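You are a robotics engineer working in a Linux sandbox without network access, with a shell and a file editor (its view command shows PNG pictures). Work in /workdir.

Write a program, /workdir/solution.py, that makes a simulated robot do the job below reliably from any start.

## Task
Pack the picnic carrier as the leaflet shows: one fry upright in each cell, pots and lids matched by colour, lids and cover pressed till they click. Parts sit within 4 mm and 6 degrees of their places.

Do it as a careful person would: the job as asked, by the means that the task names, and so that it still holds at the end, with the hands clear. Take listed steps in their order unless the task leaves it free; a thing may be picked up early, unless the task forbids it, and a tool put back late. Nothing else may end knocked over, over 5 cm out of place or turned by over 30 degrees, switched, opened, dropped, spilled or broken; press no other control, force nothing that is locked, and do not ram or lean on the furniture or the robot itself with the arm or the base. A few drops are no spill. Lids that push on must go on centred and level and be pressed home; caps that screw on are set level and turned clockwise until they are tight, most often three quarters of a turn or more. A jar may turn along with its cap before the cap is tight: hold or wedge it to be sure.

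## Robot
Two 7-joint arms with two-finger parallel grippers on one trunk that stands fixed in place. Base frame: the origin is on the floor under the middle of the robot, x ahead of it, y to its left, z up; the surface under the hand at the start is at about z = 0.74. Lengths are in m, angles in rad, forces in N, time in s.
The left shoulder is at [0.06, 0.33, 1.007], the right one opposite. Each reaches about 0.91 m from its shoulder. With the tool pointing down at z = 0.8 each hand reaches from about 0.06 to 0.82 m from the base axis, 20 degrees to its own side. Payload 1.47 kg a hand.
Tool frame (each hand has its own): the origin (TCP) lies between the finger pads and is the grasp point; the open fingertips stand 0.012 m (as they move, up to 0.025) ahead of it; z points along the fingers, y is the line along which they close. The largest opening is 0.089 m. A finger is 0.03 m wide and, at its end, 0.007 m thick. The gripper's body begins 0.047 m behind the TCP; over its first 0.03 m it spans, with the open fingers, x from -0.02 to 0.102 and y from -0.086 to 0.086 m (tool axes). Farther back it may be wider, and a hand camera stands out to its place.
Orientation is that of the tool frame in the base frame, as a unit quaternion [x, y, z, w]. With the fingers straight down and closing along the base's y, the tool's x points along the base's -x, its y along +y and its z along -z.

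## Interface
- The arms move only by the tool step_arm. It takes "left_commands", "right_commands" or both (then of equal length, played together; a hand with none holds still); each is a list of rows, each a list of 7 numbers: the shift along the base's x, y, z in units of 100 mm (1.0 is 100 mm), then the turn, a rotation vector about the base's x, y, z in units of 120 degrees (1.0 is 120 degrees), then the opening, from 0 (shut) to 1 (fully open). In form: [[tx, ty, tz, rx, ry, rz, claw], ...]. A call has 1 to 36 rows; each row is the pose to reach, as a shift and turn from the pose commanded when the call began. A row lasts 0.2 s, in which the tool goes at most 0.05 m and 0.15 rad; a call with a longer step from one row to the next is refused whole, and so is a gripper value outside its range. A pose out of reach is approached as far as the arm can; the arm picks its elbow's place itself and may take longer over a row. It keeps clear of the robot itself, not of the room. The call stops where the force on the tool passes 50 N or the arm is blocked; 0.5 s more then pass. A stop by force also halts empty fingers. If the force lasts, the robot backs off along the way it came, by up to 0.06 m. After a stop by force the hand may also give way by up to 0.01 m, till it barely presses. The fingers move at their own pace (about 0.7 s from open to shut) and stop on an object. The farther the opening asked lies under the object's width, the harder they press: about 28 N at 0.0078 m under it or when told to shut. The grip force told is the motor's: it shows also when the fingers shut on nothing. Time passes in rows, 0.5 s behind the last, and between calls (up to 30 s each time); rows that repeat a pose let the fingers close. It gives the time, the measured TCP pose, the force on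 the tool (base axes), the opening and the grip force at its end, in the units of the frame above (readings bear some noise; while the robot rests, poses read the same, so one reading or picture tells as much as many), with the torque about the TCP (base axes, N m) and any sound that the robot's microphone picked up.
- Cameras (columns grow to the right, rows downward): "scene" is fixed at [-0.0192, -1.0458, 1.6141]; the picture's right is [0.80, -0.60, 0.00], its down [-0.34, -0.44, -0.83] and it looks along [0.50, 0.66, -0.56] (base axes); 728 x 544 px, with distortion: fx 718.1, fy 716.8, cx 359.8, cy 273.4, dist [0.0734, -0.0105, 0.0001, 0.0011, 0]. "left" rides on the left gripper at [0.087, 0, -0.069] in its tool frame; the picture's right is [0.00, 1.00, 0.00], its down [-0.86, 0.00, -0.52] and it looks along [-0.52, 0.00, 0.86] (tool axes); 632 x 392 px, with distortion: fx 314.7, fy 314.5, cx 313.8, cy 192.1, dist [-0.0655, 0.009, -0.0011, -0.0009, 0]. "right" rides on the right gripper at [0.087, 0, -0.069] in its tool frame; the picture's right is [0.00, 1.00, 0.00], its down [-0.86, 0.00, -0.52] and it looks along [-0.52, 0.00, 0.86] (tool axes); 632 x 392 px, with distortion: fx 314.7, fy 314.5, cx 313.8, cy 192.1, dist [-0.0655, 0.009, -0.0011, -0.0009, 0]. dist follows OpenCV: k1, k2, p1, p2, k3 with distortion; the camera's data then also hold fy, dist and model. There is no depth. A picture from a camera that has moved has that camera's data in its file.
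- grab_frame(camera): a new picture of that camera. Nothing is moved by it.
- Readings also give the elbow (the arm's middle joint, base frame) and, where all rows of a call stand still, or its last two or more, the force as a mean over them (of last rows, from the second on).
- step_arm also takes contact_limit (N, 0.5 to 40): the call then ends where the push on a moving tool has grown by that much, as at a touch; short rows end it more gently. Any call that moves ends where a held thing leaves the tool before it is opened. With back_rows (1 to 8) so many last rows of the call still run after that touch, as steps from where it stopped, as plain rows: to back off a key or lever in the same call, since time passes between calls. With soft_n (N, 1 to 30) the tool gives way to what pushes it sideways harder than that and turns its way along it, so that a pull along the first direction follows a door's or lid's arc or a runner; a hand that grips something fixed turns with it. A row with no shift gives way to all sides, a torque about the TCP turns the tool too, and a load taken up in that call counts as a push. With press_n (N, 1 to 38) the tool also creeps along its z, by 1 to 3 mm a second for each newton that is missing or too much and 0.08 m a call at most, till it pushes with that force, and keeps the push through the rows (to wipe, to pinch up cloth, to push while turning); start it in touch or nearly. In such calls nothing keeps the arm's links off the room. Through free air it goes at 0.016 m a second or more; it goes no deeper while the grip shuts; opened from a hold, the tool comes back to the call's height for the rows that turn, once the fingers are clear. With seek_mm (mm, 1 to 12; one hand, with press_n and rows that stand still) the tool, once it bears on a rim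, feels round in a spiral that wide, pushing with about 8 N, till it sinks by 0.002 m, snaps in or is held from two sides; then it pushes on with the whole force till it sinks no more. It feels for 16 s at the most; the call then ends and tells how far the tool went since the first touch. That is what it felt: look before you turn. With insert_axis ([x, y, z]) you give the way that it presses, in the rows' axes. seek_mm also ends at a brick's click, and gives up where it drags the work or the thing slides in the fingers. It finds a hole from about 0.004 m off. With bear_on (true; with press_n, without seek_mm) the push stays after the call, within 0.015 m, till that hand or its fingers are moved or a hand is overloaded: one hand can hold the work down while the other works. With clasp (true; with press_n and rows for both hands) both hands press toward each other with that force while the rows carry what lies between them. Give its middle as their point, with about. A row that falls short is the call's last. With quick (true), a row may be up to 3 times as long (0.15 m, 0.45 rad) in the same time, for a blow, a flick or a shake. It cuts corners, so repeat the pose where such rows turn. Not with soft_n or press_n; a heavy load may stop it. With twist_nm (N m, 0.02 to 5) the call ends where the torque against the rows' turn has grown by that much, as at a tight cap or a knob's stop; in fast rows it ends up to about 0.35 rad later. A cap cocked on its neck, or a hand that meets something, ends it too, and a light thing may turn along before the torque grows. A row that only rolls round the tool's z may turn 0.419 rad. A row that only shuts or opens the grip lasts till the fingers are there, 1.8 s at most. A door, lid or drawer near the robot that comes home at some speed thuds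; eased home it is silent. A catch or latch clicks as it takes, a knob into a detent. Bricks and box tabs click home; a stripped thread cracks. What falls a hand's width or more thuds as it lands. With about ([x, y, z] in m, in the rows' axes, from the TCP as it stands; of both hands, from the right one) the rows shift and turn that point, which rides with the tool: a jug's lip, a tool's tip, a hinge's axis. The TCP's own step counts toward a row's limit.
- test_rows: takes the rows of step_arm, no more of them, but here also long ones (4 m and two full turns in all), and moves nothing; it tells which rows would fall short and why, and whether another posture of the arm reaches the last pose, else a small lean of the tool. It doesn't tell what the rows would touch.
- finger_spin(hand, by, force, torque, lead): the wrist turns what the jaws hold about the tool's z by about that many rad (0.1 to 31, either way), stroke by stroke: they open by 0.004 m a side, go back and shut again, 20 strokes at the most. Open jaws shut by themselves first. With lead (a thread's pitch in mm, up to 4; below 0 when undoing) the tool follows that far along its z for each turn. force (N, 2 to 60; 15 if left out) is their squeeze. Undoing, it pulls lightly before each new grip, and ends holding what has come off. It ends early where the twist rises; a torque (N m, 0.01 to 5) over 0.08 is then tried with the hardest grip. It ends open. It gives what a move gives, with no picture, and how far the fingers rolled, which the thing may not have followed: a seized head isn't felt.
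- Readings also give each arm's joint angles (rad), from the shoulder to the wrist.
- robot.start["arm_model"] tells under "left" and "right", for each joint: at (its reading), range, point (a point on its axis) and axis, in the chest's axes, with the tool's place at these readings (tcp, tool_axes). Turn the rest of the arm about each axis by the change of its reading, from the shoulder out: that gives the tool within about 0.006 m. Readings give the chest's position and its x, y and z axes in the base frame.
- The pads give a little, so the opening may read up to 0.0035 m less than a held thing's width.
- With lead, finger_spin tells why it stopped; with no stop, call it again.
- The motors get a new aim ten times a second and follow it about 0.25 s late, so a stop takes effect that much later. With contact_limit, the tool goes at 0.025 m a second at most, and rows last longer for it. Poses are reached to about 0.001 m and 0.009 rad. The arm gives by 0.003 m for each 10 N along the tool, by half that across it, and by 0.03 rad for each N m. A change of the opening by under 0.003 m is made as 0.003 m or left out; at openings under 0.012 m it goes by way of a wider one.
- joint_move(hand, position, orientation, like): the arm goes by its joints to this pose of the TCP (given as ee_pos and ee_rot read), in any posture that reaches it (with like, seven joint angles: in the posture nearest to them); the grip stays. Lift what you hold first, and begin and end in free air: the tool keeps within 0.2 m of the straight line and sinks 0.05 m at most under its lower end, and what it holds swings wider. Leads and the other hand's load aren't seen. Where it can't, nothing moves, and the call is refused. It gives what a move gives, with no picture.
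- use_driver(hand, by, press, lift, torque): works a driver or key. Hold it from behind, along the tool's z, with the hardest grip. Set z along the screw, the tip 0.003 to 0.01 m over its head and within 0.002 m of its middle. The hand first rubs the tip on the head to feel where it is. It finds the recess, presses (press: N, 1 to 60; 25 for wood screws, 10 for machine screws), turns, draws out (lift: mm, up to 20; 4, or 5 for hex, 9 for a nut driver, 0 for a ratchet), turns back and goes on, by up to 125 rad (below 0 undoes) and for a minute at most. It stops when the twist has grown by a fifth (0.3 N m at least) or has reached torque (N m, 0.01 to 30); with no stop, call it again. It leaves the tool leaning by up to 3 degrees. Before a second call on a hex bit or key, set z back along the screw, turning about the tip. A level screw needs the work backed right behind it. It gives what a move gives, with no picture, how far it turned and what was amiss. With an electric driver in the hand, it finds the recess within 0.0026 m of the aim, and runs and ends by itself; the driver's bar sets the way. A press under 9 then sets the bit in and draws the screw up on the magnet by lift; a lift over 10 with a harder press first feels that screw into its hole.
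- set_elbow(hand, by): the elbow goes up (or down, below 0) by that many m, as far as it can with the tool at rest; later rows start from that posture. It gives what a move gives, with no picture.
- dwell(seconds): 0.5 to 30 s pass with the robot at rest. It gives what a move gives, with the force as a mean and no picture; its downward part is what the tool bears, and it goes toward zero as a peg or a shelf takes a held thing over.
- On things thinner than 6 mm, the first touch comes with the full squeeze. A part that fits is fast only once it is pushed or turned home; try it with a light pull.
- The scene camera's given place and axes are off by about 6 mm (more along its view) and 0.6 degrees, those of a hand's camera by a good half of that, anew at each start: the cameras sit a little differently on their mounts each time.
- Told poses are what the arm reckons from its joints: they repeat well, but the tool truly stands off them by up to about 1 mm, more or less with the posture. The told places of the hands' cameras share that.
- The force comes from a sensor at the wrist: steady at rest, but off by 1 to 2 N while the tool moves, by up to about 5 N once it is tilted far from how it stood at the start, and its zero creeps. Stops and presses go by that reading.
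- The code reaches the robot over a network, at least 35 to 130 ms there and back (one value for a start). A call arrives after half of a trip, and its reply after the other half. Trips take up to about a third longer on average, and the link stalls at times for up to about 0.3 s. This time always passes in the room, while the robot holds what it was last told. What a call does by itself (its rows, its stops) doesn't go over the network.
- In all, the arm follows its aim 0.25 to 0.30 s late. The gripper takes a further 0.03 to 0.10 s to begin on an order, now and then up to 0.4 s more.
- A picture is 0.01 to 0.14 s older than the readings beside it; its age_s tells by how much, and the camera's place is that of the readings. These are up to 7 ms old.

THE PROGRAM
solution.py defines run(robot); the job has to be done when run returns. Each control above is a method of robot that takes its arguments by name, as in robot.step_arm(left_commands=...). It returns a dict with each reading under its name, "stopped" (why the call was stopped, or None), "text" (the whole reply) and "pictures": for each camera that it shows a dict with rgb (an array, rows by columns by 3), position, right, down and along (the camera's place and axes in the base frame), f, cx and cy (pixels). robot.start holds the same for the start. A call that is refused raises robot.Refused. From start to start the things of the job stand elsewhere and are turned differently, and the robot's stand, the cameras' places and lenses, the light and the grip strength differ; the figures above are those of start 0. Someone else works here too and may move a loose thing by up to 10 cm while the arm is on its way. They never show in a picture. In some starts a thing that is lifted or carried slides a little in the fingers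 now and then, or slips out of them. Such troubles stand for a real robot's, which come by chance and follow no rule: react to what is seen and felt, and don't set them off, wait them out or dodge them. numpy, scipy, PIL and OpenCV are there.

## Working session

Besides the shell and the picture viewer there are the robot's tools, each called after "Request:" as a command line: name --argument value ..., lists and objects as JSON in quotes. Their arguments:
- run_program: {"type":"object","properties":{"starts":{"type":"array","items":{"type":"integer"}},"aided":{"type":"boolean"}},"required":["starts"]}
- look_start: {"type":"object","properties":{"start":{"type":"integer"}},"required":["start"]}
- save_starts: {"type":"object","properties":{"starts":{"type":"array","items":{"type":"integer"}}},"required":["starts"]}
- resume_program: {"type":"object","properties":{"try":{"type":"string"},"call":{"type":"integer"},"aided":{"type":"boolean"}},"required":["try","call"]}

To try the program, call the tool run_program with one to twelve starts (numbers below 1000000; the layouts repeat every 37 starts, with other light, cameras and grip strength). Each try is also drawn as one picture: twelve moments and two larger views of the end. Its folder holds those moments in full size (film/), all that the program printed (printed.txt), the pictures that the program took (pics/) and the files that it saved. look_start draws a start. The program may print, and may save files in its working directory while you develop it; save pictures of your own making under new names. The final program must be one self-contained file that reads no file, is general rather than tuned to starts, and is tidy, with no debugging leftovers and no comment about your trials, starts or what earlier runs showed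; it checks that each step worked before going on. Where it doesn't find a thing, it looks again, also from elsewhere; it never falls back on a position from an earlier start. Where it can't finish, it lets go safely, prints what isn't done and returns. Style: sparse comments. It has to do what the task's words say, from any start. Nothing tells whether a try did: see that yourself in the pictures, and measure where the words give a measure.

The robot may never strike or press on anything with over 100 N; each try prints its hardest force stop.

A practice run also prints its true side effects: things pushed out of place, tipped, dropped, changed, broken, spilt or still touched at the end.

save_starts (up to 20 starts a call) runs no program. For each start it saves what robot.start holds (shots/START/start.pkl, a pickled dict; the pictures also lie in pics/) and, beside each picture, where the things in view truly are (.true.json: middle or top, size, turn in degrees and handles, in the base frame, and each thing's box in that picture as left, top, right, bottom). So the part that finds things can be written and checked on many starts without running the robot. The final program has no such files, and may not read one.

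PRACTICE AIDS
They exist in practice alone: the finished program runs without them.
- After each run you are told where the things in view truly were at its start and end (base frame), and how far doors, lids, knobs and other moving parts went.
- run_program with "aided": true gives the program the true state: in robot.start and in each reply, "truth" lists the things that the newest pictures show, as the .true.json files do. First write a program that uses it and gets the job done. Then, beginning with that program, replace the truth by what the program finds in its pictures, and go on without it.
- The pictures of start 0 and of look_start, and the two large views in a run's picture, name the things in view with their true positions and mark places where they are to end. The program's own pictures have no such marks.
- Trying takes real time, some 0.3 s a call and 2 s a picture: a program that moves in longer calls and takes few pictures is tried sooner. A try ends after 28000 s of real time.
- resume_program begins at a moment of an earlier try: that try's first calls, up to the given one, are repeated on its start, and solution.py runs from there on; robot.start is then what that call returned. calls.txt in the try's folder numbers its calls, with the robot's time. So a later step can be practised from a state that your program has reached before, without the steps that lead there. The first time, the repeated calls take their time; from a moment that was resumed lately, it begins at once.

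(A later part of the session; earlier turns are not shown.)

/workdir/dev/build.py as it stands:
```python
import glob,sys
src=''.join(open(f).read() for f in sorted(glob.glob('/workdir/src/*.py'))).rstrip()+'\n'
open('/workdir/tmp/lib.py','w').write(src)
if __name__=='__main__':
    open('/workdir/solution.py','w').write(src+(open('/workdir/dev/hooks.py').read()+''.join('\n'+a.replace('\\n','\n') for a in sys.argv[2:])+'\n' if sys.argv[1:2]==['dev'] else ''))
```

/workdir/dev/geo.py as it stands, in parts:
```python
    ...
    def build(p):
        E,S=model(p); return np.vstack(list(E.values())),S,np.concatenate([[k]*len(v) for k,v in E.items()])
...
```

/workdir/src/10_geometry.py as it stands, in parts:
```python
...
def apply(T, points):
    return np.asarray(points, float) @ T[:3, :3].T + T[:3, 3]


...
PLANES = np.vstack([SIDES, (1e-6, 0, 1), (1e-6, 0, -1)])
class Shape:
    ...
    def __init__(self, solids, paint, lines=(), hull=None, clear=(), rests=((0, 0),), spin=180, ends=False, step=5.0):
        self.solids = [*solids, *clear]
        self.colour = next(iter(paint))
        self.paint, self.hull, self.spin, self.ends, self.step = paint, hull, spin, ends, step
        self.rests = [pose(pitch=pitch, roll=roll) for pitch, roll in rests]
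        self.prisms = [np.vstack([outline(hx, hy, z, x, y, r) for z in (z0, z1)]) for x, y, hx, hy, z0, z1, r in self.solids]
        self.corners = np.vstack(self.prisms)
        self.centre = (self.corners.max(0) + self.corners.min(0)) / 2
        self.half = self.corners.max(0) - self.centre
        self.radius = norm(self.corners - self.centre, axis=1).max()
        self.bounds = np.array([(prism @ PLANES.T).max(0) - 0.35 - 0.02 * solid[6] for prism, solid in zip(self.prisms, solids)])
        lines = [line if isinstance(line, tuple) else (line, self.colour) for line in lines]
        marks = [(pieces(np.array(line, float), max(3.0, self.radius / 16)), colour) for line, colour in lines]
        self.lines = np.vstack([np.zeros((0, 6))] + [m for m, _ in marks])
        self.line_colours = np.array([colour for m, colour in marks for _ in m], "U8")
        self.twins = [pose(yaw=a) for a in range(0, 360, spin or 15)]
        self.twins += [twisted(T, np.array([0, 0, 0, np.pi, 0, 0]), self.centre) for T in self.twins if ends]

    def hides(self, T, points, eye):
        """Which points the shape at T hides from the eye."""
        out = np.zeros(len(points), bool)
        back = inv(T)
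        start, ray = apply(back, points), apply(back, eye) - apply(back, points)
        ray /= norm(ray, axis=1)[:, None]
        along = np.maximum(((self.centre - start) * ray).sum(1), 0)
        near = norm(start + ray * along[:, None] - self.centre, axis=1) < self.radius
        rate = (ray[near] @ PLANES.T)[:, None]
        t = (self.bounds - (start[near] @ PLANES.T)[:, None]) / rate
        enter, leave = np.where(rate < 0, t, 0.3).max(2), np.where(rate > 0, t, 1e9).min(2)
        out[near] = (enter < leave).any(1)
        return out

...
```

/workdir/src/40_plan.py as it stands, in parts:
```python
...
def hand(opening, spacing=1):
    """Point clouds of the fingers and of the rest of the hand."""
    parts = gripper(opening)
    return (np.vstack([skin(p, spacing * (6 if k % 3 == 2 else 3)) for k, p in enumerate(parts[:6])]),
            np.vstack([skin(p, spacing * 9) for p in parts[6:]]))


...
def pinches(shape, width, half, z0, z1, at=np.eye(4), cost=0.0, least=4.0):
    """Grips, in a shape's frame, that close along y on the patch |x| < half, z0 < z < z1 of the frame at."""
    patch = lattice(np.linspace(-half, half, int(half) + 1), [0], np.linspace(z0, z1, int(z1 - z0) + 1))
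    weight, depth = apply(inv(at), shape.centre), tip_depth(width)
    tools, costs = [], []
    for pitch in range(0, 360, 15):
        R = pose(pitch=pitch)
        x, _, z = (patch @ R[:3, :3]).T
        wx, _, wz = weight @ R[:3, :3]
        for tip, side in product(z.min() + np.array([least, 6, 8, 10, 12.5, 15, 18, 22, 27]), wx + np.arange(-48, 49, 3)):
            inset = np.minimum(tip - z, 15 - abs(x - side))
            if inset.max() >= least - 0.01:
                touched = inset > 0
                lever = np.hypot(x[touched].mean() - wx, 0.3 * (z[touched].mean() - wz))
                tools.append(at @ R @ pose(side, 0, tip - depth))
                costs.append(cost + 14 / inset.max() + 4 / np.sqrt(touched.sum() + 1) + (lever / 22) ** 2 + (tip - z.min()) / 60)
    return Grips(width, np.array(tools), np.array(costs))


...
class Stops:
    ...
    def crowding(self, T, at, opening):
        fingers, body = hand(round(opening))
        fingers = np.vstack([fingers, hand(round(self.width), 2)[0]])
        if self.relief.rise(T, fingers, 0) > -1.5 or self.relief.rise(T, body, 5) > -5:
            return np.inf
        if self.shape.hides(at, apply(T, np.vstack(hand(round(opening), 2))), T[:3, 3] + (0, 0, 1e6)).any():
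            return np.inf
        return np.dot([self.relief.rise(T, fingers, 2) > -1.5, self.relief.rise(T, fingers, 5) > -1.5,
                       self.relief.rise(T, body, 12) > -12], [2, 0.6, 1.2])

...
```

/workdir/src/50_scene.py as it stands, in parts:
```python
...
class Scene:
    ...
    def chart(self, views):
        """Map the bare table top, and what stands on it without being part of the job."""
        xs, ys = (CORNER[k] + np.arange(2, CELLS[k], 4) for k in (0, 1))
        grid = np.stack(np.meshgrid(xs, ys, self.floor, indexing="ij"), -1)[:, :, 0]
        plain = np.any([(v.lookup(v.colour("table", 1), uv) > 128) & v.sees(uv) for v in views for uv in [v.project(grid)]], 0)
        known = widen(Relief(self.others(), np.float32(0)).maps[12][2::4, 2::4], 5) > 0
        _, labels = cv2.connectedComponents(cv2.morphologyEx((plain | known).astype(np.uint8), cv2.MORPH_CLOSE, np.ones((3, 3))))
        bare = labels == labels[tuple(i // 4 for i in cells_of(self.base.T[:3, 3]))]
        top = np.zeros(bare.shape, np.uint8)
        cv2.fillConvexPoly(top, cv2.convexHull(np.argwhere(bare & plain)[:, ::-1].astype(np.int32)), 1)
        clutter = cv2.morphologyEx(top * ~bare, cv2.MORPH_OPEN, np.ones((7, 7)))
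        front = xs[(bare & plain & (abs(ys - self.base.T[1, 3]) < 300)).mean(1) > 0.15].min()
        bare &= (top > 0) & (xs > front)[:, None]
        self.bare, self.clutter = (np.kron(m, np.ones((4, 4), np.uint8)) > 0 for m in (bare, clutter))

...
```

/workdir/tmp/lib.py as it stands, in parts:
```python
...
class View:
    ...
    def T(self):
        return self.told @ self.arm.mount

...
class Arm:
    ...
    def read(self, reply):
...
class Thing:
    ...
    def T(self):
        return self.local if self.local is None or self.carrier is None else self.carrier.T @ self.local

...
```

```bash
            print('  %s %s %.1f w%.0f tip %s [%.1f %s o%.0f] [%.1f %s o%.0f %s] %.1fs'%(th.name,p.arm.side[0],p.cost,p.width,tip.round(0),p.pick.cost,lean(p.arm,p.pick.tool),p.pick.opening,p.place.cost,lean(p.arm,p.place.tool),p.place.opening,j.spots(th)[p.place.spot][:2],t))
            k=j.spots(th)[p.place.spot][0]
        else: print('  ',th.name,'NONE %.1fs'%t); k=j.spots(th)[0][0]
        th.put(th.home.T@th.seats[k],th.home); th.seat=k
montage(ims,'tmp/m.png',3,1)
EOF
python tmp/t8.py 0 2
```

```text
runs/012_start1 [] 7.2s (554.7 118.0 745.6 yaw -89.4 tilt 0.0) [[0.555, 0.118, 0.771]]
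  white pot r 2.2 w44 tip [ 0.  0. 26.] [0.0 lean 0 bear 8 slack 358 o58] [0.0 lean 0 bear 19 slack 109 o52 (0, 0)] 0.2s
  purple pot r 2.4 w44 tip [ 0.  0. 26.] [0.1 lean 0 bear 61 slack 341 o58] [0.0 lean 0 bear 24 slack 143 o52 (0, 0)] 0.2s
  yellow pot r 2.3 w44 tip [-0. -0. 26.] [0.0 lean 0 bear 13 slack 203 o58] [0.0 lean 0 bear 28 slack 174 o52 (0, 0)] 0.3s
  white lid r 3.8 w50 tip [-6.  0.  3.] [0.0 lean 0 bear 9 slack 412 o65] [0.6 lean 0 bear 19 slack 102 o58 (0, 3.5)] 0.2s
  purple lid r 4.0 w50 tip [ 9. -0.  5.] [0.0 lean 0 bear 11 slack 311 o65] [0.0 lean 0 bear 9 slack 150 o58 (0, 3.5)] 0.2s
  yellow lid l 4.0 w50 tip [-9.  0.  5.] [0.0 lean 0 bear -20 slack 46 o65] [0.0 lean 0 bear -12 slack 47 o58 (0, 3.5)] 0.1s
  ice pack l 2.5 w20 tip [-0. -0. 11.] [0.1 lean 0 bear -43 slack 399 o35] [0.1 lean 0 bear -55 slack 90 o28 (0, 0)] 0.5s
  shaker r 2.4 w34 tip [ 0. -0. 38.] [0.0 lean 0 bear 10 slack 351 o49] [0.1 lean 0 bear -37 slack 236 o42 (0, 0)] 0.3s
  holder r 1.6 w5 tip [ -3. -32.  35.] [0.0 lean 0 bear 8 slack 240 o20] [0.1 lean 0 bear 44 slack 193 o13 (0, 0)] 1.1s
  long divider r 1.7 w3 tip [-3. -0. 35.] [0.1 lean 0 bear 48 slack 54 o18] [0.1 lean 0 bear 47 slack 170 o13 (0, 0)] 0.6s
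  short divider r 2.6 w3 tip [ 0. -0. 42.] [0.1 lean 0 bear 46 slack 84 o18] [0.1 lean 0 bear -42 slack 181 o13 (1, 10)] 0.7s
  short divider r 2.6 w3 tip [ 0. -0. 42.] [0.1 lean 0 bear 43 slack 112 o18] [0.2 lean 0 bear -44 slack 159 o13 (0, 10)] 0.5s
  fry l 8.9 w20 tip [-1. -0.  6.] [1.1 lean 30 bear 10 slack 46 o35] [4.1 lean 60 bear 30 slack 307 o28 (1, 0)] 0.6s
  fry l 8.1 w20 tip [ 1. -0. 11.] [1.1 lean 30 bear 8 slack 43 o35] [4.1 lean 60 bear 31 slack 330 o28 (0, 0)] 0.3s
  fry l 8.4 w20 tip [ 6. -0. 15.] [4.1 lean 60 bear 22 slack 375 o35] [1.9 lean 30 bear -55 slack 58 o28 (4, 0)] 0.2s
  fry l 8.8 w20 tip [ 6.  0. 15.] [4.0 lean 60 bear 4 slack 294 o35] [2.3 lean 30 bear 114 slack 202 o28 (3, 0)] 0.1s
  fry l 10.2 w20 tip [ 4. -0. 14.] [4.7 lean 60 bear 16 slack 290 o35] [3.2 lean 30 bear -57 slack 35 o28 (5, 6)] 0.4s
  fry r 9.8 w20 tip [ 6.  0. 15.] [4.1 lean 60 bear -36 slack 29 o35] [3.2 lean 30 bear 42 slack 42 o28 (2, 6)] 0.6s
  cover r 1.9 w16 tip [ 0.  0. 88.] [0.0 lean 0 bear 2 slack 173 o30] [0.1 lean 0 bear 51 slack 161 o24 (0, 2)] 0.4s
runs/012_start7 [] 7.4s (826.7 95.1 746.7 yaw -100.1 tilt 0.0) [[0.825, 0.096, 0.771]]
  white pot r 2.9 w44 tip [-5.  0. 27.] [0.3 lean 15 bear -23 slack 83 o58] [0.3 lean 15 bear 12 slack 54 o52 (0, 0)] 0.1s
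  purple pot r 2.8 w44 tip [-5.  0. 27.] [0.3 lean 15 bear 14 slack 202 o58] [0.3 lean 15 bear 46 slack 51 o52 (0, 0)] 0.1s
  yellow pot r 2.9 w44 tip [ 0. -0. 26.] [0.0 lean 0 bear 11 slack 114 o58] [0.6 lean 0 bear 50 slack 19 o52 (0, 0)] 0.1s
  white lid r 5.4 w50 tip [-12.  -0.   8.] [0.4 lean 15 bear -31 slack 145 o65] [0.3 lean 15 bear 11 slack 47 o58 (0, 3.5)] 0.1s
  purple lid r 4.4 w50 tip [-7. -0.  4.] [0.3 lean 15 bear 11 slack 278 o65] [1.0 lean 15 bear 61 slack 36 o58 (0, 3.5)] 0.1s
  yellow lid r 4.2 w50 tip [ 9. -0.  5.] [0.0 lean 0 bear 14 slack 220 o65] [0.2 lean 0 bear 36 slack 25 o58 (0, 3.5)] 0.1s
  ice pack r 2.7 w20 tip [-0.  0. 11.] [0.1 lean 0 bear -36 slack 41 o35] [0.2 lean 0 bear 79 slack 56 o28 (0, 0)] 0.1s
  shaker r 2.3 w34 tip [-0. -0. 38.] [0.0 lean 0 bear 22 slack 188 o49] [0.1 lean 0 bear -11 slack 94 o42 (0, 0)] 0.1s
  holder r 1.8 w5 tip [ -3. -32.  35.] [0.1 lean 0 bear 45 slack 186 o20] [0.1 lean 0 bear 71 slack 89 o13 (0, 0)] 0.1s
  long divider l 23.6 w3 tip [ 4. -0. 39.] [21.3 lean 25 bear -86 slack 12 o18] [0.4 lean 15 bear -52 slack 41 o13 (0, 0)] 0.1s
  short divider l 12.5 w3 tip [11.  0. 42.] [9.7 lean 19 bear -86 slack 21 o18] [0.4 lean 15 bear 38 slack 69 o13 (0, 10)] 0.1s
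  short divider l 5.4 w3 tip [ 9.  0. 37.] [2.7 lean 15 bear -84 slack 7 o18] [0.9 lean 15 bear 40 slack 46 o13 (1, 14)] 0.1s
  fry l 10.6 w20 tip [ 3. -0. 53.] [2.3 lean 30 bear 10 slack 18 o35] [5.5 lean 60 bear -52 slack 125 o28 (0, 12)] 0.9s
  fry r 8.4 w20 tip [-0. -0. 64.] [2.4 lean 45 bear -49 slack 41 o35] [3.4 lean 45 bear -104 slack 112 o28 (4, 0)] 0.3s
  fry l 9.4 w20 tip [ 9. -0. 17.] [4.1 lean 60 bear 22 slack 332 o35] [2.6 lean 30 bear 124 slack 77 o28 (3, 0)] 0.5s
  fry l 10.5 w20 tip [ 4.  0. 12.] [2.3 lean 45 bear 5 slack 253 o35] [5.3 lean 45 bear 126 slack 128 o28 (2, 6)] 0.6s
  fry r 11.6 w20 tip [ 4. -0.  7.] [5.2 lean 60 bear -35 slack 20 o35] [2.7 lean 30 bear -106 slack 72 o28 (1, 6)] 0.6s
  fry r 10.2 w20 tip [-7.  0. 63.] [4.1 lean 60 bear -36 slack 37 o35] [3.4 lean 30 bear -103 slack 76 o28 (5, 6)] 0.3s
  cover r 5.4 w77 tip [-0.  4. 80.] [0.6 lean 15 bear 13 slack 22 o89] [0.3 lean 15 bear -15 slack 108 o85 (0, 2)] 0.1s
```

```bash
cd /workdir && python - <<'EOF'
p='src/10_geometry.py'; s=open(p).read()
s=s.replace('''        self.bounds = np.array([(prism @ PLANES.T).max(0) - 0.35 - 0.02 * solid[6] for prism, solid in zip(self.prisms, solids)])
''','''        self.bounds = np.array([(p @ PLANES.T).max(0) - 0.35 - 0.02 * solid[6] for p, solid in zip(self.prisms, self.solids)])
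        self.opaque = len(solids)
''')
s=s.replace('''    def hides(self, T, points, eye):
        """Which points the shape at T hides from the eye."""
''','''    def hides(self, T, points, eye, clear=False):
        """Which points the shape at T hides from the eye, counting its clear parts or not."""
''')
s=s.replace("t = (self.bounds - (start","t = (self.bounds[:None if clear else self.opaque] - (start")
open(p,'w').write(s)
p='src/40_plan.py'; s=open(p).read()
s=s.replace('''        if self.shape.hides(at, apply(T, np.vstack(hand(round(opening), 2))), T[:3, 3] + (0, 0, 1e6)).any():
''','''        whole = np.vstack([*hand(round(opening), 2), shifted_cloud])
        if self.shape.hides(at, apply(T, whole), T[:3, 3] + (0, 0, 1e6), clear=True).any():
'''.replace("shifted_cloud","hand(round(self.width) + 3, 2)[0] + (0, 0, 1.5)"))
s=s.replace("np.array([least, 6, 8, 10, 12.5, 15, 18, 22, 27])","np.array([least, 5.5, 7, 8.3, 10, 12, 15, 18, 22, 27])")
s=s.replace('''                costs.append(cost + 14 / inset.max() + 4 / np.sqrt(touched.sum() + 1) + (lever / 22) ** 2 + (tip - z.min()) / 60)''','''                costs.append(cost + 14 / inset.max() + 4 / np.sqrt(touched.sum() + 1) + (lever / 22) ** 2
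                             + (tip - z.min()) / 60 + abs(x[touched].mean() - side) / 20)''')
open(p,'w').write(s)
EOF
python tmp/t8.py 2 | grep -E "lid|cover|holder"; python dev/build.py dev
```

```text
  white lid r 5.2 w50 tip [-9. -0.  8.] [0.4 lean 15 bear -34 slack 146 o65] [0.3 lean 15 bear 12 slack 49 o58 (0, 3.5)] 0.3s
  purple lid r 4.8 w50 tip [-3.  0.  5.] [0.3 lean 15 bear 12 slack 280 o65] [0.9 lean 15 bear 46 slack 51 o58 (0, 3.5)] 0.2s
  yellow lid r 4.4 w50 tip [ 6. -0.  4.] [0.0 lean 0 bear 21 slack 217 o65] [0.5 lean 0 bear 50 slack 22 o58 (0, 3.5)] 0.3s
  holder r 1.8 w5 tip [ -3. -32.  35.] [0.1 lean 0 bear 45 slack 186 o20] [0.1 lean 0 bear 71 slack 89 o13 (0, 0)] 1.8s
  cover r 5.8 w77 tip [ 0.  3. 88.] [0.8 lean 15 bear 13 slack 20 o89] [0.3 lean 15 bear -15 slack 106 o85 (0, 2)] 0.3s
```

View /workdir/tmp/m.png

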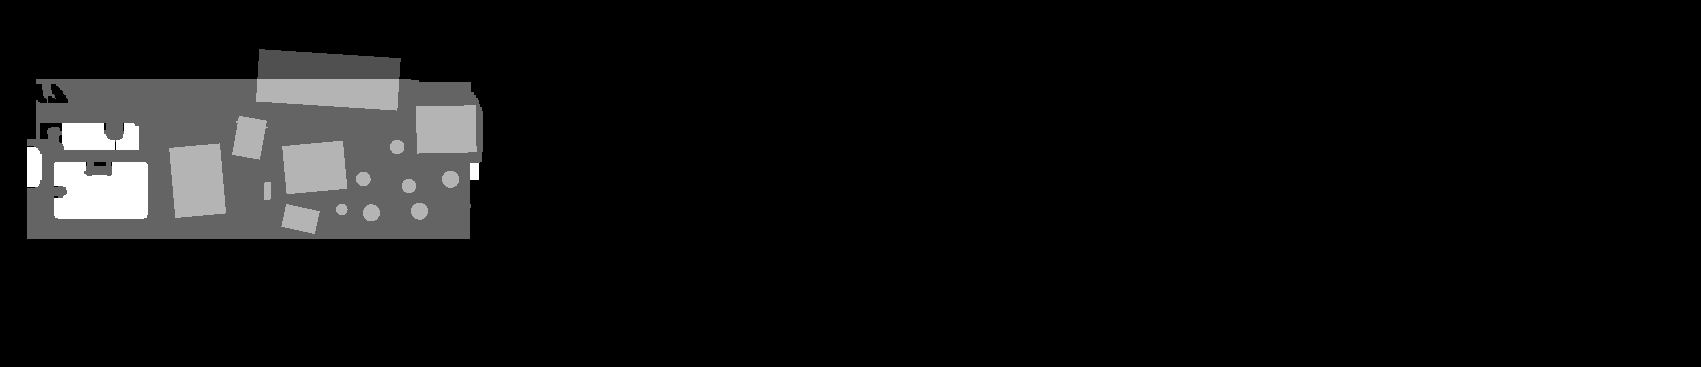

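```bash
cd /workdir && python - <<'EOF'
p='src/50_scene.py'; s=open(p).read()
a=s.index("        _, labels = cv2.connected"); b=s.index("        self.bare, self.clutter = (np.kron")
s=s[:a]+'''        deep = np.nonzero(plain[:, abs(ys - self.base.T[1, 3]) < 300].mean(1) > 0.2)[0]
        wide = np.nonzero(plain[deep].mean(0) > 0.2)[0]
        top = np.zeros(plain.shape, np.uint8)
        top[deep[0] + 2:deep[-1], wide[0] + 2:wide[-1] - 2] = 1
        bare = top * cv2.morphologyEx((plain | known).astype(np.uint8), cv2.MORPH_CLOSE, np.ones((3, 3)))
        clutter = cv2.morphologyEx(top - bare, cv2.MORPH_OPEN, np.ones((7, 7)))
'''+s[b:]
open(p,'w').write(s)
EOF
python tmp/t8.py 2 | head -3; python dev/build.py dev 'VERBOSE=True'
```

```text
runs/012_start7 [] 5.9s (826.7 95.1 746.8 yaw -100.1 tilt 0.0) [[0.825, 0.096, 0.771]]
  white pot r 2.9 w44 tip [-2. -0. 26.] [0.3 lean 15 bear -15 slack 89 o58] [0.3 lean 15 bear 12 slack 57 o52 (0, 0)] 0.3s
  purple pot r 3.0 w44 tip [-5.  0. 27.] [0.3 lean 15 bear 8 slack 203 o58] [0.3 lean 15 bear 46 slack 51 o52 (0, 0)] 0.3s
```

Request:
run_program --starts '[1]' --aided true

```text
start 1: the program ran to its end; ended at 3195 s after 1723 calls; force stops 0; side effects: none; picture: runs/013_start1/film.png
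truly, at the start (base frame, m): carrier base middle [0.533, -0.048, 0.754], turned -98.0 degrees; mayonnaise pot middle [0.424, -0.294, 0.761], turned -79.0 degrees; horseradish pot middle [0.43, -0.433, 0.761], turned -113.0 degrees; mustard pot middle [0.567, -0.208, 0.761], turned -85.0 degrees; ice pack middle [0.362, 0.225, 0.771], turned -64.0 degrees; parmesan shaker middle [0.38, -0.14, 0.773], turned 112.0 degrees; fry holder middle [0.37, 0.042, 0.765], turned -118.0 degrees; long divider middle [0.555, 0.118, 0.771], turned -89.0 degrees; short divider middle [0.515, 0.117, 0.771], turned -89.0 degrees; short divider middle [0.475, 0.117, 0.771], turned -89.0 degrees; zucchini fry middle [0.562, 0.343, 0.762], turned -77.0 degrees; zucchini fry middle [0.569, 0.302, 0.762], turned -84.0 degrees; zucchini fry middle [0.577, 0.253, 0.762], turned -78.0 degrees; zucchini fry middle [0.667, 0.364, 0.762], turned -82.0 degrees; zucchini fry middle [0.676, 0.315, 0.762], turned -76.0 degrees; zucchini fry middle [0.683, 0.272, 0.762], turned -80.0 degrees
truly, at the end (base frame, m): carrier base middle [0.547, -0.086, 0.754], turned -100.0 degrees; mayonnaise pot middle [0.594, -0.038, 0.767], turned -58.0 degrees; mustard pot middle [0.574, -0.146, 0.767], turned -79.0 degrees; ice pack middle [0.536, -0.138, 0.777], turned -100.0 degrees; parmesan shaker middle [0.499, -0.133, 0.779], turned 52.0 degrees; fry holder middle [0.525, -0.053, 0.771], turned -100.0 degrees; long divider middle [0.536, -0.042, 0.781], turned 172.0 degrees; short divider middle [0.523, -0.04, 0.771], turned 170.0 degrees; short divider middle [0.428, 0.111, 0.741], turned 97.0 degrees; zucchini fry middle [0.429, -0.099, 0.749], turned -78.0 degrees; zucchini fry middle [0.506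, 0.046, 0.749], turned -57.0 degrees; zucchini fry middle [0.448, -0.114, 0.764], turned 101.0 degrees; zucchini fry middle [0.507, 0.023, 0.761], turned 166.0 degrees; zucchini fry middle [0.588, 0.042, 0.749], turned -43.0 degrees; zucchini fry middle [0.546, -0.052, 0.803], turned 14.0 degrees; white pot lid middle [0.593, -0.038, 0.787], turned 72.0 degrees
 
the left arm did not get there: 
the left arm did not get there: 
the left arm did not get there: 
the left arm did not get there: 
the left arm did not get there: 
the left arm did not get there: 
the left arm did not get there: 
the left arm did not get there: 
no place to put the long divider down
no grip on the long divider
no grip on the long divider
no grip on the long divider
no grip on the long divider
no grip on the long divider
no grip on the long divider
no place to put the short divider down
the short divider is not to be seen
no grip on the short divider
no grip on the short divider
no grip on the short divider
no grip on the short divider
no grip on the short divider
the base is not to be seen
no grip on the short divider
no grip on the short divider
no grip on the short divider
no grip on the short divider
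no grip on the short divider
no grip on the short divider
the left arm did not get there: 
the left arm did not get there: 
the fry is not where it was
the fry is not where it was
the grip on the fry missed
the left arm did not get there: 
the left arm did not get there: 
the left arm did not get there: 
the base is not to be seen
the base is not to be seen
the grip on the fry missed
no grip on the fry
no grip on the fry
no grip on the fry
the left arm did not get there: 
no grip on the fry
no grip on the fry
no grip on the fry
no grip on the fry
no grip on the fry
no grip on the fry
the left arm did not get there: 
the fry is not where it was
the grip on the fry missed
the grip on the fry missed
the grip on the fry missed
the grip on the fry missed
the grip on the fry missed
the base is not to be seen
no grip on the fry
no grip on the fry
no grip on the fry
no grip on the fry
no grip on the fry
no grip on the fry
the grip on the fry missed
the base is not to be seen
the cover is not to be seen
the cover is not to be seen
the cover is not to be seen
the cover is not to be seen
the cover is not to be seen
the cover is not to be seen
Traceback (most recent call last):
  File "solution.py", line 1589, in run
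    try: _run(_Robot(robot))
         ~~~~^^^^^^^^^^^^^^^
  File "solution.py", line 1511, in run
    Job(robot).work()
    ~~~~~~~~~~~~~~~^^
  File "solution.py", line 1507, in work
    self.park(self.active)
    ~~~~~~~~~^^^^^^^^^^^^^
  File "solution.py", line 1146, in park
    self.travel(arm, tool(330, 400 * arm.sign, 1060, 0))
                                     ^^^^^^^^
AttributeError: 'NoneType' object has no attribute 'sign'
```

```bash
cd /workdir && cat >> dev/hooks.py <<'EOF'
EOF
grep -v "    step" runs/013_start1/log.txt | cut -c1-170 | head -130
```

```text
[22 38s]    search BASE 8 1 q 0.74 (530.1 -47.6 741.0 yaw -97.9 tilt 0.0)
[22 39s]    search LEAFLET 8 1 q 0.70 (665.1 -26.0 744.8 yaw -3.2 tilt 30.0)
[41 82s]    search COVER 8 1 q 0.55 (602.1 -358.4 741.5 yaw 178.7 tilt 0.0)
[41 82s]    search TRAY 8 1 q 0.85 (617.1 307.4 740.2 yaw 9.7 tilt 0.0)
[41 82s]    search HOLDER 8 1 q 0.86 (370.4 42.4 742.2 yaw 61.9 tilt 0.0)
[41 83s]    search RACK 8 1 q 0.73 (514.8 116.4 740.4 yaw 90.7 tilt 0.0)
[41 83s]    search ICE 8 1 q 0.83 (361.7 225.1 740.5 yaw 116.1 tilt 0.0)
[41 83s]    search SHAKER 8 1 q 0.84 (379.6 -141.0 741.2 yaw 1.4 tilt 0.0)
[41 84s]    search whitepot 8 1 q 0.73 (423.9 -294.6 741.0 yaw -1.2 tilt 0.0)
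[41 84s]    search purplepot 8 1 q 0.79 (427.9 -433.7 740.8 yaw 15.3 tilt 0.0)
[41 85s]    search yellowpot 8 1 q 0.83 (566.3 -209.1 740.5 yaw 2.0 tilt 0.0)
[41 85s]    search whitelid 8 1 q 0.88 (355.5 -413.5 741.4 yaw -3.7 tilt 0.0)
[41 85s]    search purplelid 8 1 q 0.82 (459.5 -192.4 740.9 yaw -4.4 tilt 0.0)
[41 85s]    search yellowlid 8 1 q 0.92 (343.8 -278.1 741.3 yaw 4.7 tilt 0.0)
[41 86s]    search FRY 8 1 q 0.64 (639.5 303.8 762.7 yaw 103.5 tilt 90.0)
[41 86s]    search FRY 8 1 q 0.74 (524.4 335.0 765.3 yaw 102.1 tilt 90.0)
[41 86s]    search FRY 8 1 q 0.62 (540.4 243.2 761.1 yaw 101.5 tilt 90.0)
[41 87s]    search FRY 8 1 q 0.63 (630.0 360.2 764.2 yaw 97.4 tilt 90.0)
[41 87s]    search FRY 8 1 q 0.60 (530.2 299.5 763.9 yaw 95.3 tilt 90.0)
[41 88s]    search FRY 8 1 q 0.59 (645.7 266.6 763.2 yaw 99.4 tilt 90.0)
[41 88s] SURVEY floors [np.float64(741.7), np.float64(741.0)] base (531.5 -49.8 741.0 yaw -98.1 tilt 0.1) missing [] 88.4s
[41 88s] PACK white pot (423.9 -294.6 741.0 yaw -1.2 tilt 0.0)
[41 89s]   plan right cost 2.5 w 44 pick[0.1 lean 0 bear 98 slack 358 open 58] place[0.1 lean 0 bear 94 slack 112 open 52 spot 0] 0.5s
[44 99s]     refit whitepot q 0.78 d [-0.6 -0.2  0.3] r [ 0.3 -0.2  1.4] err [-0.7 -0.8  1. ]
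[44 99s]     refit purplepot q 0.89 d [ 0.5 -1.4 -0.6] r [-0.1  0.   2.3] err [-1.6 -2.1  0.1]
[44 99s]     refit yellowlid q 0.90 d [-0.6 -0.5  0.2] r [-0.1  0.2 -1.6] 
[44 99s]     refit whitepot q 0.78 d [-0.   0.   0.2] r [-0.   0.  -0.1] err [-0.7 -0.8  1.1]
[44 99s]   plan right cost 2.2 w 44 pick[0.0 lean 0 bear 100 slack 359 open 58] place[0.0 lean 0 bear 94 slack 112 open 52 spot 0] 0.2s
[50 108s]    descend short -0.2  6.3s
[51 110s]   took w 43.2 q [ 0.7  0.  -0.6  2.6  0.   0.5 -1.8] 21.1s
[52 112s]    placing 0.0 lean 0 bear 94 slack 112 spot 0 0.0s
[54 118s]     check_grip whitepot q 0.37 d [ 2.2 -1.   0.4] r [ 0.5 -0.5  0.1] err [-0.9 -0.9  0.8]
[54 118s]     check_grip whitepot q 0.36 d [ 2.2 -0.7  0.4] r [-0.4 -0.5  0.3] err [-0.8 -0.7  0.8]
[54 118s]     refit BASE q 0.91 d [ 0.2  0.5 -0.2] r [ 0. -0. -0.] err [-1.3 -1.3  0.9]
[54 118s]    placing 0.0 lean 1 bear 95 slack 112 spot 0 0.0s
[57 122s]    descend short -0.1  3.9s
[58 123s]     check_grip whitepot q 0.25 d [ 0.1 -0.  -0.1] r [-0.2  0.  -0.1] err [-1.3 -0.3  0.7]
[58 123s]     check_grip whitepot q 0.25 d [ 0.1 -0.  -0. ] r [-0.1  0.   0. ] err [-1.2 -0.3  0.7]
[58 123s]     refit BASE q 0.91 d [-0.2  0.1  0.1] r [ 0.  -0.1  0. ] err [-1.5 -1.2  1.2]
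[62 132s]    descend short 2.6  8.8s
[66 136s]     refit BASE q 0.90 d [ 1.2 -1.4 -0.2] r [-0.1  0.  -0.6] err [-1.3 -0.6  1.1]
[66 136s]     refit whitepot q 0.92 d [-0.  -0.1  0.5] r [-0.2 -0.1  0.6] err [-1.6 -0.9  1.5]
[66 136s]   inspect True local (-54.8 37.0 6.5 yaw 45.6 tilt 0.2) 3.4s
[66 136s] PACKED white pot True 47.6s
[66 136s] PACK purple pot (428.4 -435.2 740.4 yaw 17.6 tilt 0.1)
[66 136s]   plan right cost 2.3 w 44 pick[0.0 lean 0 bear 94 slack 340 open 58] place[0.0 lean 0 bear 83 slack 146 open 52 spot 0] 0.3s
[70 144s]     refit purplepot q 0.86 d [1.  1.1 0.6] r [0.3 0.  0.9] err [-0.6 -1.   1.3]
[70 144s]     refit whitelid q 0.83 d [ 1.2 -1.1  0.4] r [-0.3 -0.1  1.8] 
[70 144s]     refit purplepot q 0.86 d [-0.  -0.   0.5] r [0.  0.  0.1] err [-0.6 -1.1  1.3]
[70 144s]   plan right cost 2.2 w 44 pick[0.0 lean 0 bear 94 slack 339 open 58] place[0.0 lean 0 bear 83 slack 146 open 52 spot 0] 0.2s
[76 151s]    descend short 0.3  5.4s
[77 153s]   took w 43.2 q [ 0.4  0.1 -0.7  2.6  0.1  0.5 -1.7] 16.5s
[78 154s]    placing 0.0 lean 0 bear 83 slack 146 spot 0 0.0s
[81 164s]     check_grip purplepot q 0.80 d [ 3.  -1.   0.9] r [ 0.3 -0.4 -0.1] err [-0.6 -0.7  0.7]
[81 164s]     refit BASE q 0.89 d [ 0.2 -0.  -0.2] r [-0.  0. -0.] err [-1.1 -0.6  1.1]
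[81 164s]    placing 0.0 lean 1 bear 83 slack 147 spot 0 0.0s
[84 171s]    descend short -0.5  6.9s
[85 172s]     check_grip purplepot q 0.88 d [0.  0.1 0. ] r [-0.1  0.   0.1] err [-1.4 -0.5  0.6]
[85 172s]     refit BASE q 0.90 d [-0.1  0.  -0.2] r [ 0.1  0.  -0. ] err [-1.2 -0.6  1.1]
[89 182s]    descend short 2.5  10.4s
[93 188s]     refit BASE q 0.88 d [ 0.8 -2.4  0.1] r [ 0.  -0.1 -0.4] err [-1.4 -1.   1.3]
[93 188s]     refit purplepot q 0.87 d [-0.1  0.1  0.4] r [ 0.  -0.1  0.9] err [-1.  -0.8  1.6]
[93 188s]   inspect True local (-0.1 36.9 6.4 yaw 30.9 tilt 0.1) 4.0s
[93 188s] PACKED purple pot True 51.5s
[93 188s] PACK yellow pot (566.3 -209.1 740.5 yaw 2.0 tilt 0.0)
[93 188s]   plan right cost 2.2 w 44 pick[0.0 lean 0 bear 79 slack 203 open 58] place[0.0 lean 0 bear 88 slack 178 open 52 spot 0] 0.4s
[96 192s]     refit yellowpot q 0.89 d [-0.7 -0.2  0.3] r [ 0.  -0.  -2.5] err [-1.4 -1.3  1. ]
[96 193s]     refit purplelid q 0.91 d [0.5 0.2 0.2] r [ 0.1 -0.1 -0.8] 
[96 193s]     refit yellowpot q 0.89 d [-0.   0.1  0.4] r [ 0.1 -0.  -0.4] err [-1.4 -1.2  1.1]
[96 193s]   plan right cost 2.2 w 44 pick[0.0 lean 0 bear 76 slack 204 open 58] place[0.0 lean 0 bear 73 slack 178 open 52 spot 0] 0.4s
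[102 201s]    descend short -0.7  6.2s
[103 203s]   took w 43.2 q [ 0.7  0.5 -0.4  2.   0.3  0.7 -1.5] 15.6s
[104 205s]    placing 0.0 lean 0 bear 73 slack 178 spot 0 0.0s
[106 210s]     check_grip yellowpot q 0.81 d [ 2.6 -0.9 -0. ] r [ 0.1 -0.6  0.1] err [-0.8 -0.7  0.4]
[106 210s]     refit BASE q 0.92 d [ 0.3 -0.  -0.3] r [ 0.1  0.1 -0. ] err [-1.1 -1.   1. ]
[106 210s]    placing 0.0 lean 1 bear 73 slack 179 spot 0 0.1s
[109 218s]    descend short 0.3  8.2s
[110 219s]     check_grip yellowpot q 0.84 d [0. 0. 0.] r [-0.2  0.  -0. ] err [-0.5 -1.2  1. ]
[110 219s]     refit BASE q 0.89 d [ 0.2  0.  -0.1] r [-0.   0.  -0.1] err [-0.9 -1.   1.1]
[113 227s]    descend short 13.1  7.2s
[115 230s]     check_grip yellowpot q 0.84 d [-0. -0.  0.] r [ 0. -0. -0.] err [-1.2 -1.1  0.7]
[115 230s]     refit BASE q 0.84 d [ 0.5 -1.7 -0.3] r [ 0.  0. -0.] err [-0.4 -1.7  0.9]
[119 240s]    descend short 2.5  10.4s
[123 245s]     refit BASE q 0.89 d [ 0.4 -2.4 -0. ] r [-0.  -0.2 -0.2] err [-1.  -1.1  1.2]
[123 245s]     refit yellowpot q 0.90 d [0.3 0.4 0.4] r [ 0.3 -0.1  1.2] err [-1.2 -1.   1.4]
[123 245s]   inspect True local (54.4 37.3 6.4 yaw 16.2 tilt 0.3) 3.5s
[123 245s] PACKED yellow pot True 57.5s
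[123 245s] PACK white lid (356.7 -414.6 741.4 yaw -1.9 tilt 0.3)
[123 245s]   plan right cost 3.6 w 50 pick[0.0 lean 0 bear 74 slack 417 open 65] place[0.0 lean 0 bear 80 slack 112 open 58 spot 0] 0.3s
[126 250s]     refit whitelid q 0.81 d [-0.5 -0.3  0.3] r [-0.   0.  -0.6] 
[126 250s]     refit whitelid q 0.82 d [0.  0.1 0.3] r [ 0.  -0.  -0.1] 
[126 251s]   plan right cost 3.5 w 50 pick[0.0 lean 0 bear 73 slack 418 open 65] place[0.0 lean 0 bear 80 slack 112 open 58 spot 0] 0.1s
[132 257s]    descend short 0.1  4.9s
[133 259s]   took w 50.9 q [ 0.5 -0.1 -0.8  2.8 -0.2  0.4 -1.1] 13.8s
[134 261s]    placing 0.0 lean 0 bear 80 slack 112 spot 0 0.0s
[137 272s]     check_grip whitelid q 0.37 d [ 3.6 -1.  -0.3] r [ 0.4  0.1 -0.1] 
[137 272s]     check_grip whitelid q 0.27 d [ 5.4 -0.3 -2.1] r [ 0.3  1.4 -0.4] 
[137 272s]     refit BASE q 0.87 d [-0.4  0.5 -0.3] r [0.  0.1 0. ] err [-1.4 -0.6  1.2]
[137 272s]     refit whitepot q 0.08 d [-0.4  0.4  0.8] r [ 0.1  0.1 -0.2] err [-1.5 -0.1  2.4]
[137 272s]    placing 0.0 lean 1 bear 95 slack 112 spot 0 0.0s
[139 275s]     check_grip whitelid q 0.22 d [ 0.3  0.1 -0.3] r [0.2 0.3 0.1] 
[139 275s]     check_grip whitelid q 0.20 d [-3.1 -0.2  3.9] r [ 0.1 -5.6 -0.1] 
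[139 275s]     refit BASE q 0.85 d [ 0.1 -0.1 -0.3] r [-0. -0.  0.] err [-1.3 -0.7  1. ]
[139 275s]     refit whitepot q 0.12 d [-0.6  0.3  1.4] r [-0.1  0.3  1.5] err [-1.5 -0.3  2.9]
[139 275s]    placing 0.0 lean 1 bear 95 slack 112 spot 0 0.0s
[142 280s]    descend short -0.2  4.3s
[143 280s]     check_grip whitelid q 0.47 d [ 0.1  0.  -0.1] r [0.1 0.2 0. ] 
[143 280s]     check_grip whitelid q 0.47 d [-0.   0.2  1. ] r [ 0.4 -3.4  0.5] 
[143 281s]     refit BASE q 0.89 d [-0.1 -0.1 -0.2] r [-0. -0.  0.] err [-1.4 -0.8  1.1]
[143 281s]     refit whitepot q 0.20 d [-0.6  0.5  0.6] r [-0.1 -0.1 -0.7] err [-1.7 -0.1  2.2]
[146 287s]    descend short -0.1  6.2s
[154 298s] TROUBLE the right arm did not get there: 
[155 300s] TROUBLE the right arm did not get there: 
[162 313s] TROUBLE the right arm did not get there: 
[163 315s] TROUBLE the right arm did not get there: 
[170 328s] TROUBLE the right arm did not get there: 
[171 329s] TROUBLE the right arm did not get there: 
[177 340s] TROUBLE the right arm did not get there: 
[177 340s] PACKED white lid False 94.8s
[177 340s] PACK purple lid (460.1 -192.2 741.2 yaw -5.2 tilt 0.1)
[177 340s]   plan right cost 3.6 w 50 pick[0.0 lean 0 bear 96 slack 302 open 65] place[0.0 lean 0 bear 84 slack 147 open 58 spot 0] 0.3s
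[179 342s] TROUBLE the right arm did not get there: 
[179 342s]   plan right cost 3.6 w 50 pick[0.0 lean 0 bear 96 slack 302 open 65] place[0.0 lean 0 bear 84 slack 147 open 58 spot 0] 0.2s
[183 347s]     refit purplelid q 0.85 d [-0.4 -0.1  0.4] r [ 0.1  0.  -0.5] 
[183 347s]     refit yellowlid q 0.92 d [-0.1  0.6  0.1] r [ 0.2 -0.1 -2.7] 
[183 347s]     refit purplelid q 0.85 d [ 0.  -0.   0.4] r [ 0.  -0.  -0.3] 
[183 348s]   plan right cost 3.6 w 50 pick[0.0 lean 0 bear 95 slack 303 open 65] place[0.0 lean 0 bear 84 slack 147 open 58 spot 0] 0.2s
[189 354s]    descend short 0.1  5.2s
[190 356s]   took w 50.6 q [ 0.7  0.2 -0.4  2.4  0.2  0.5 -1.8] 14.1s
[191 359s]    placing 0.0 lean 0 bear 84 slack 147 spot 0 0.0s
```

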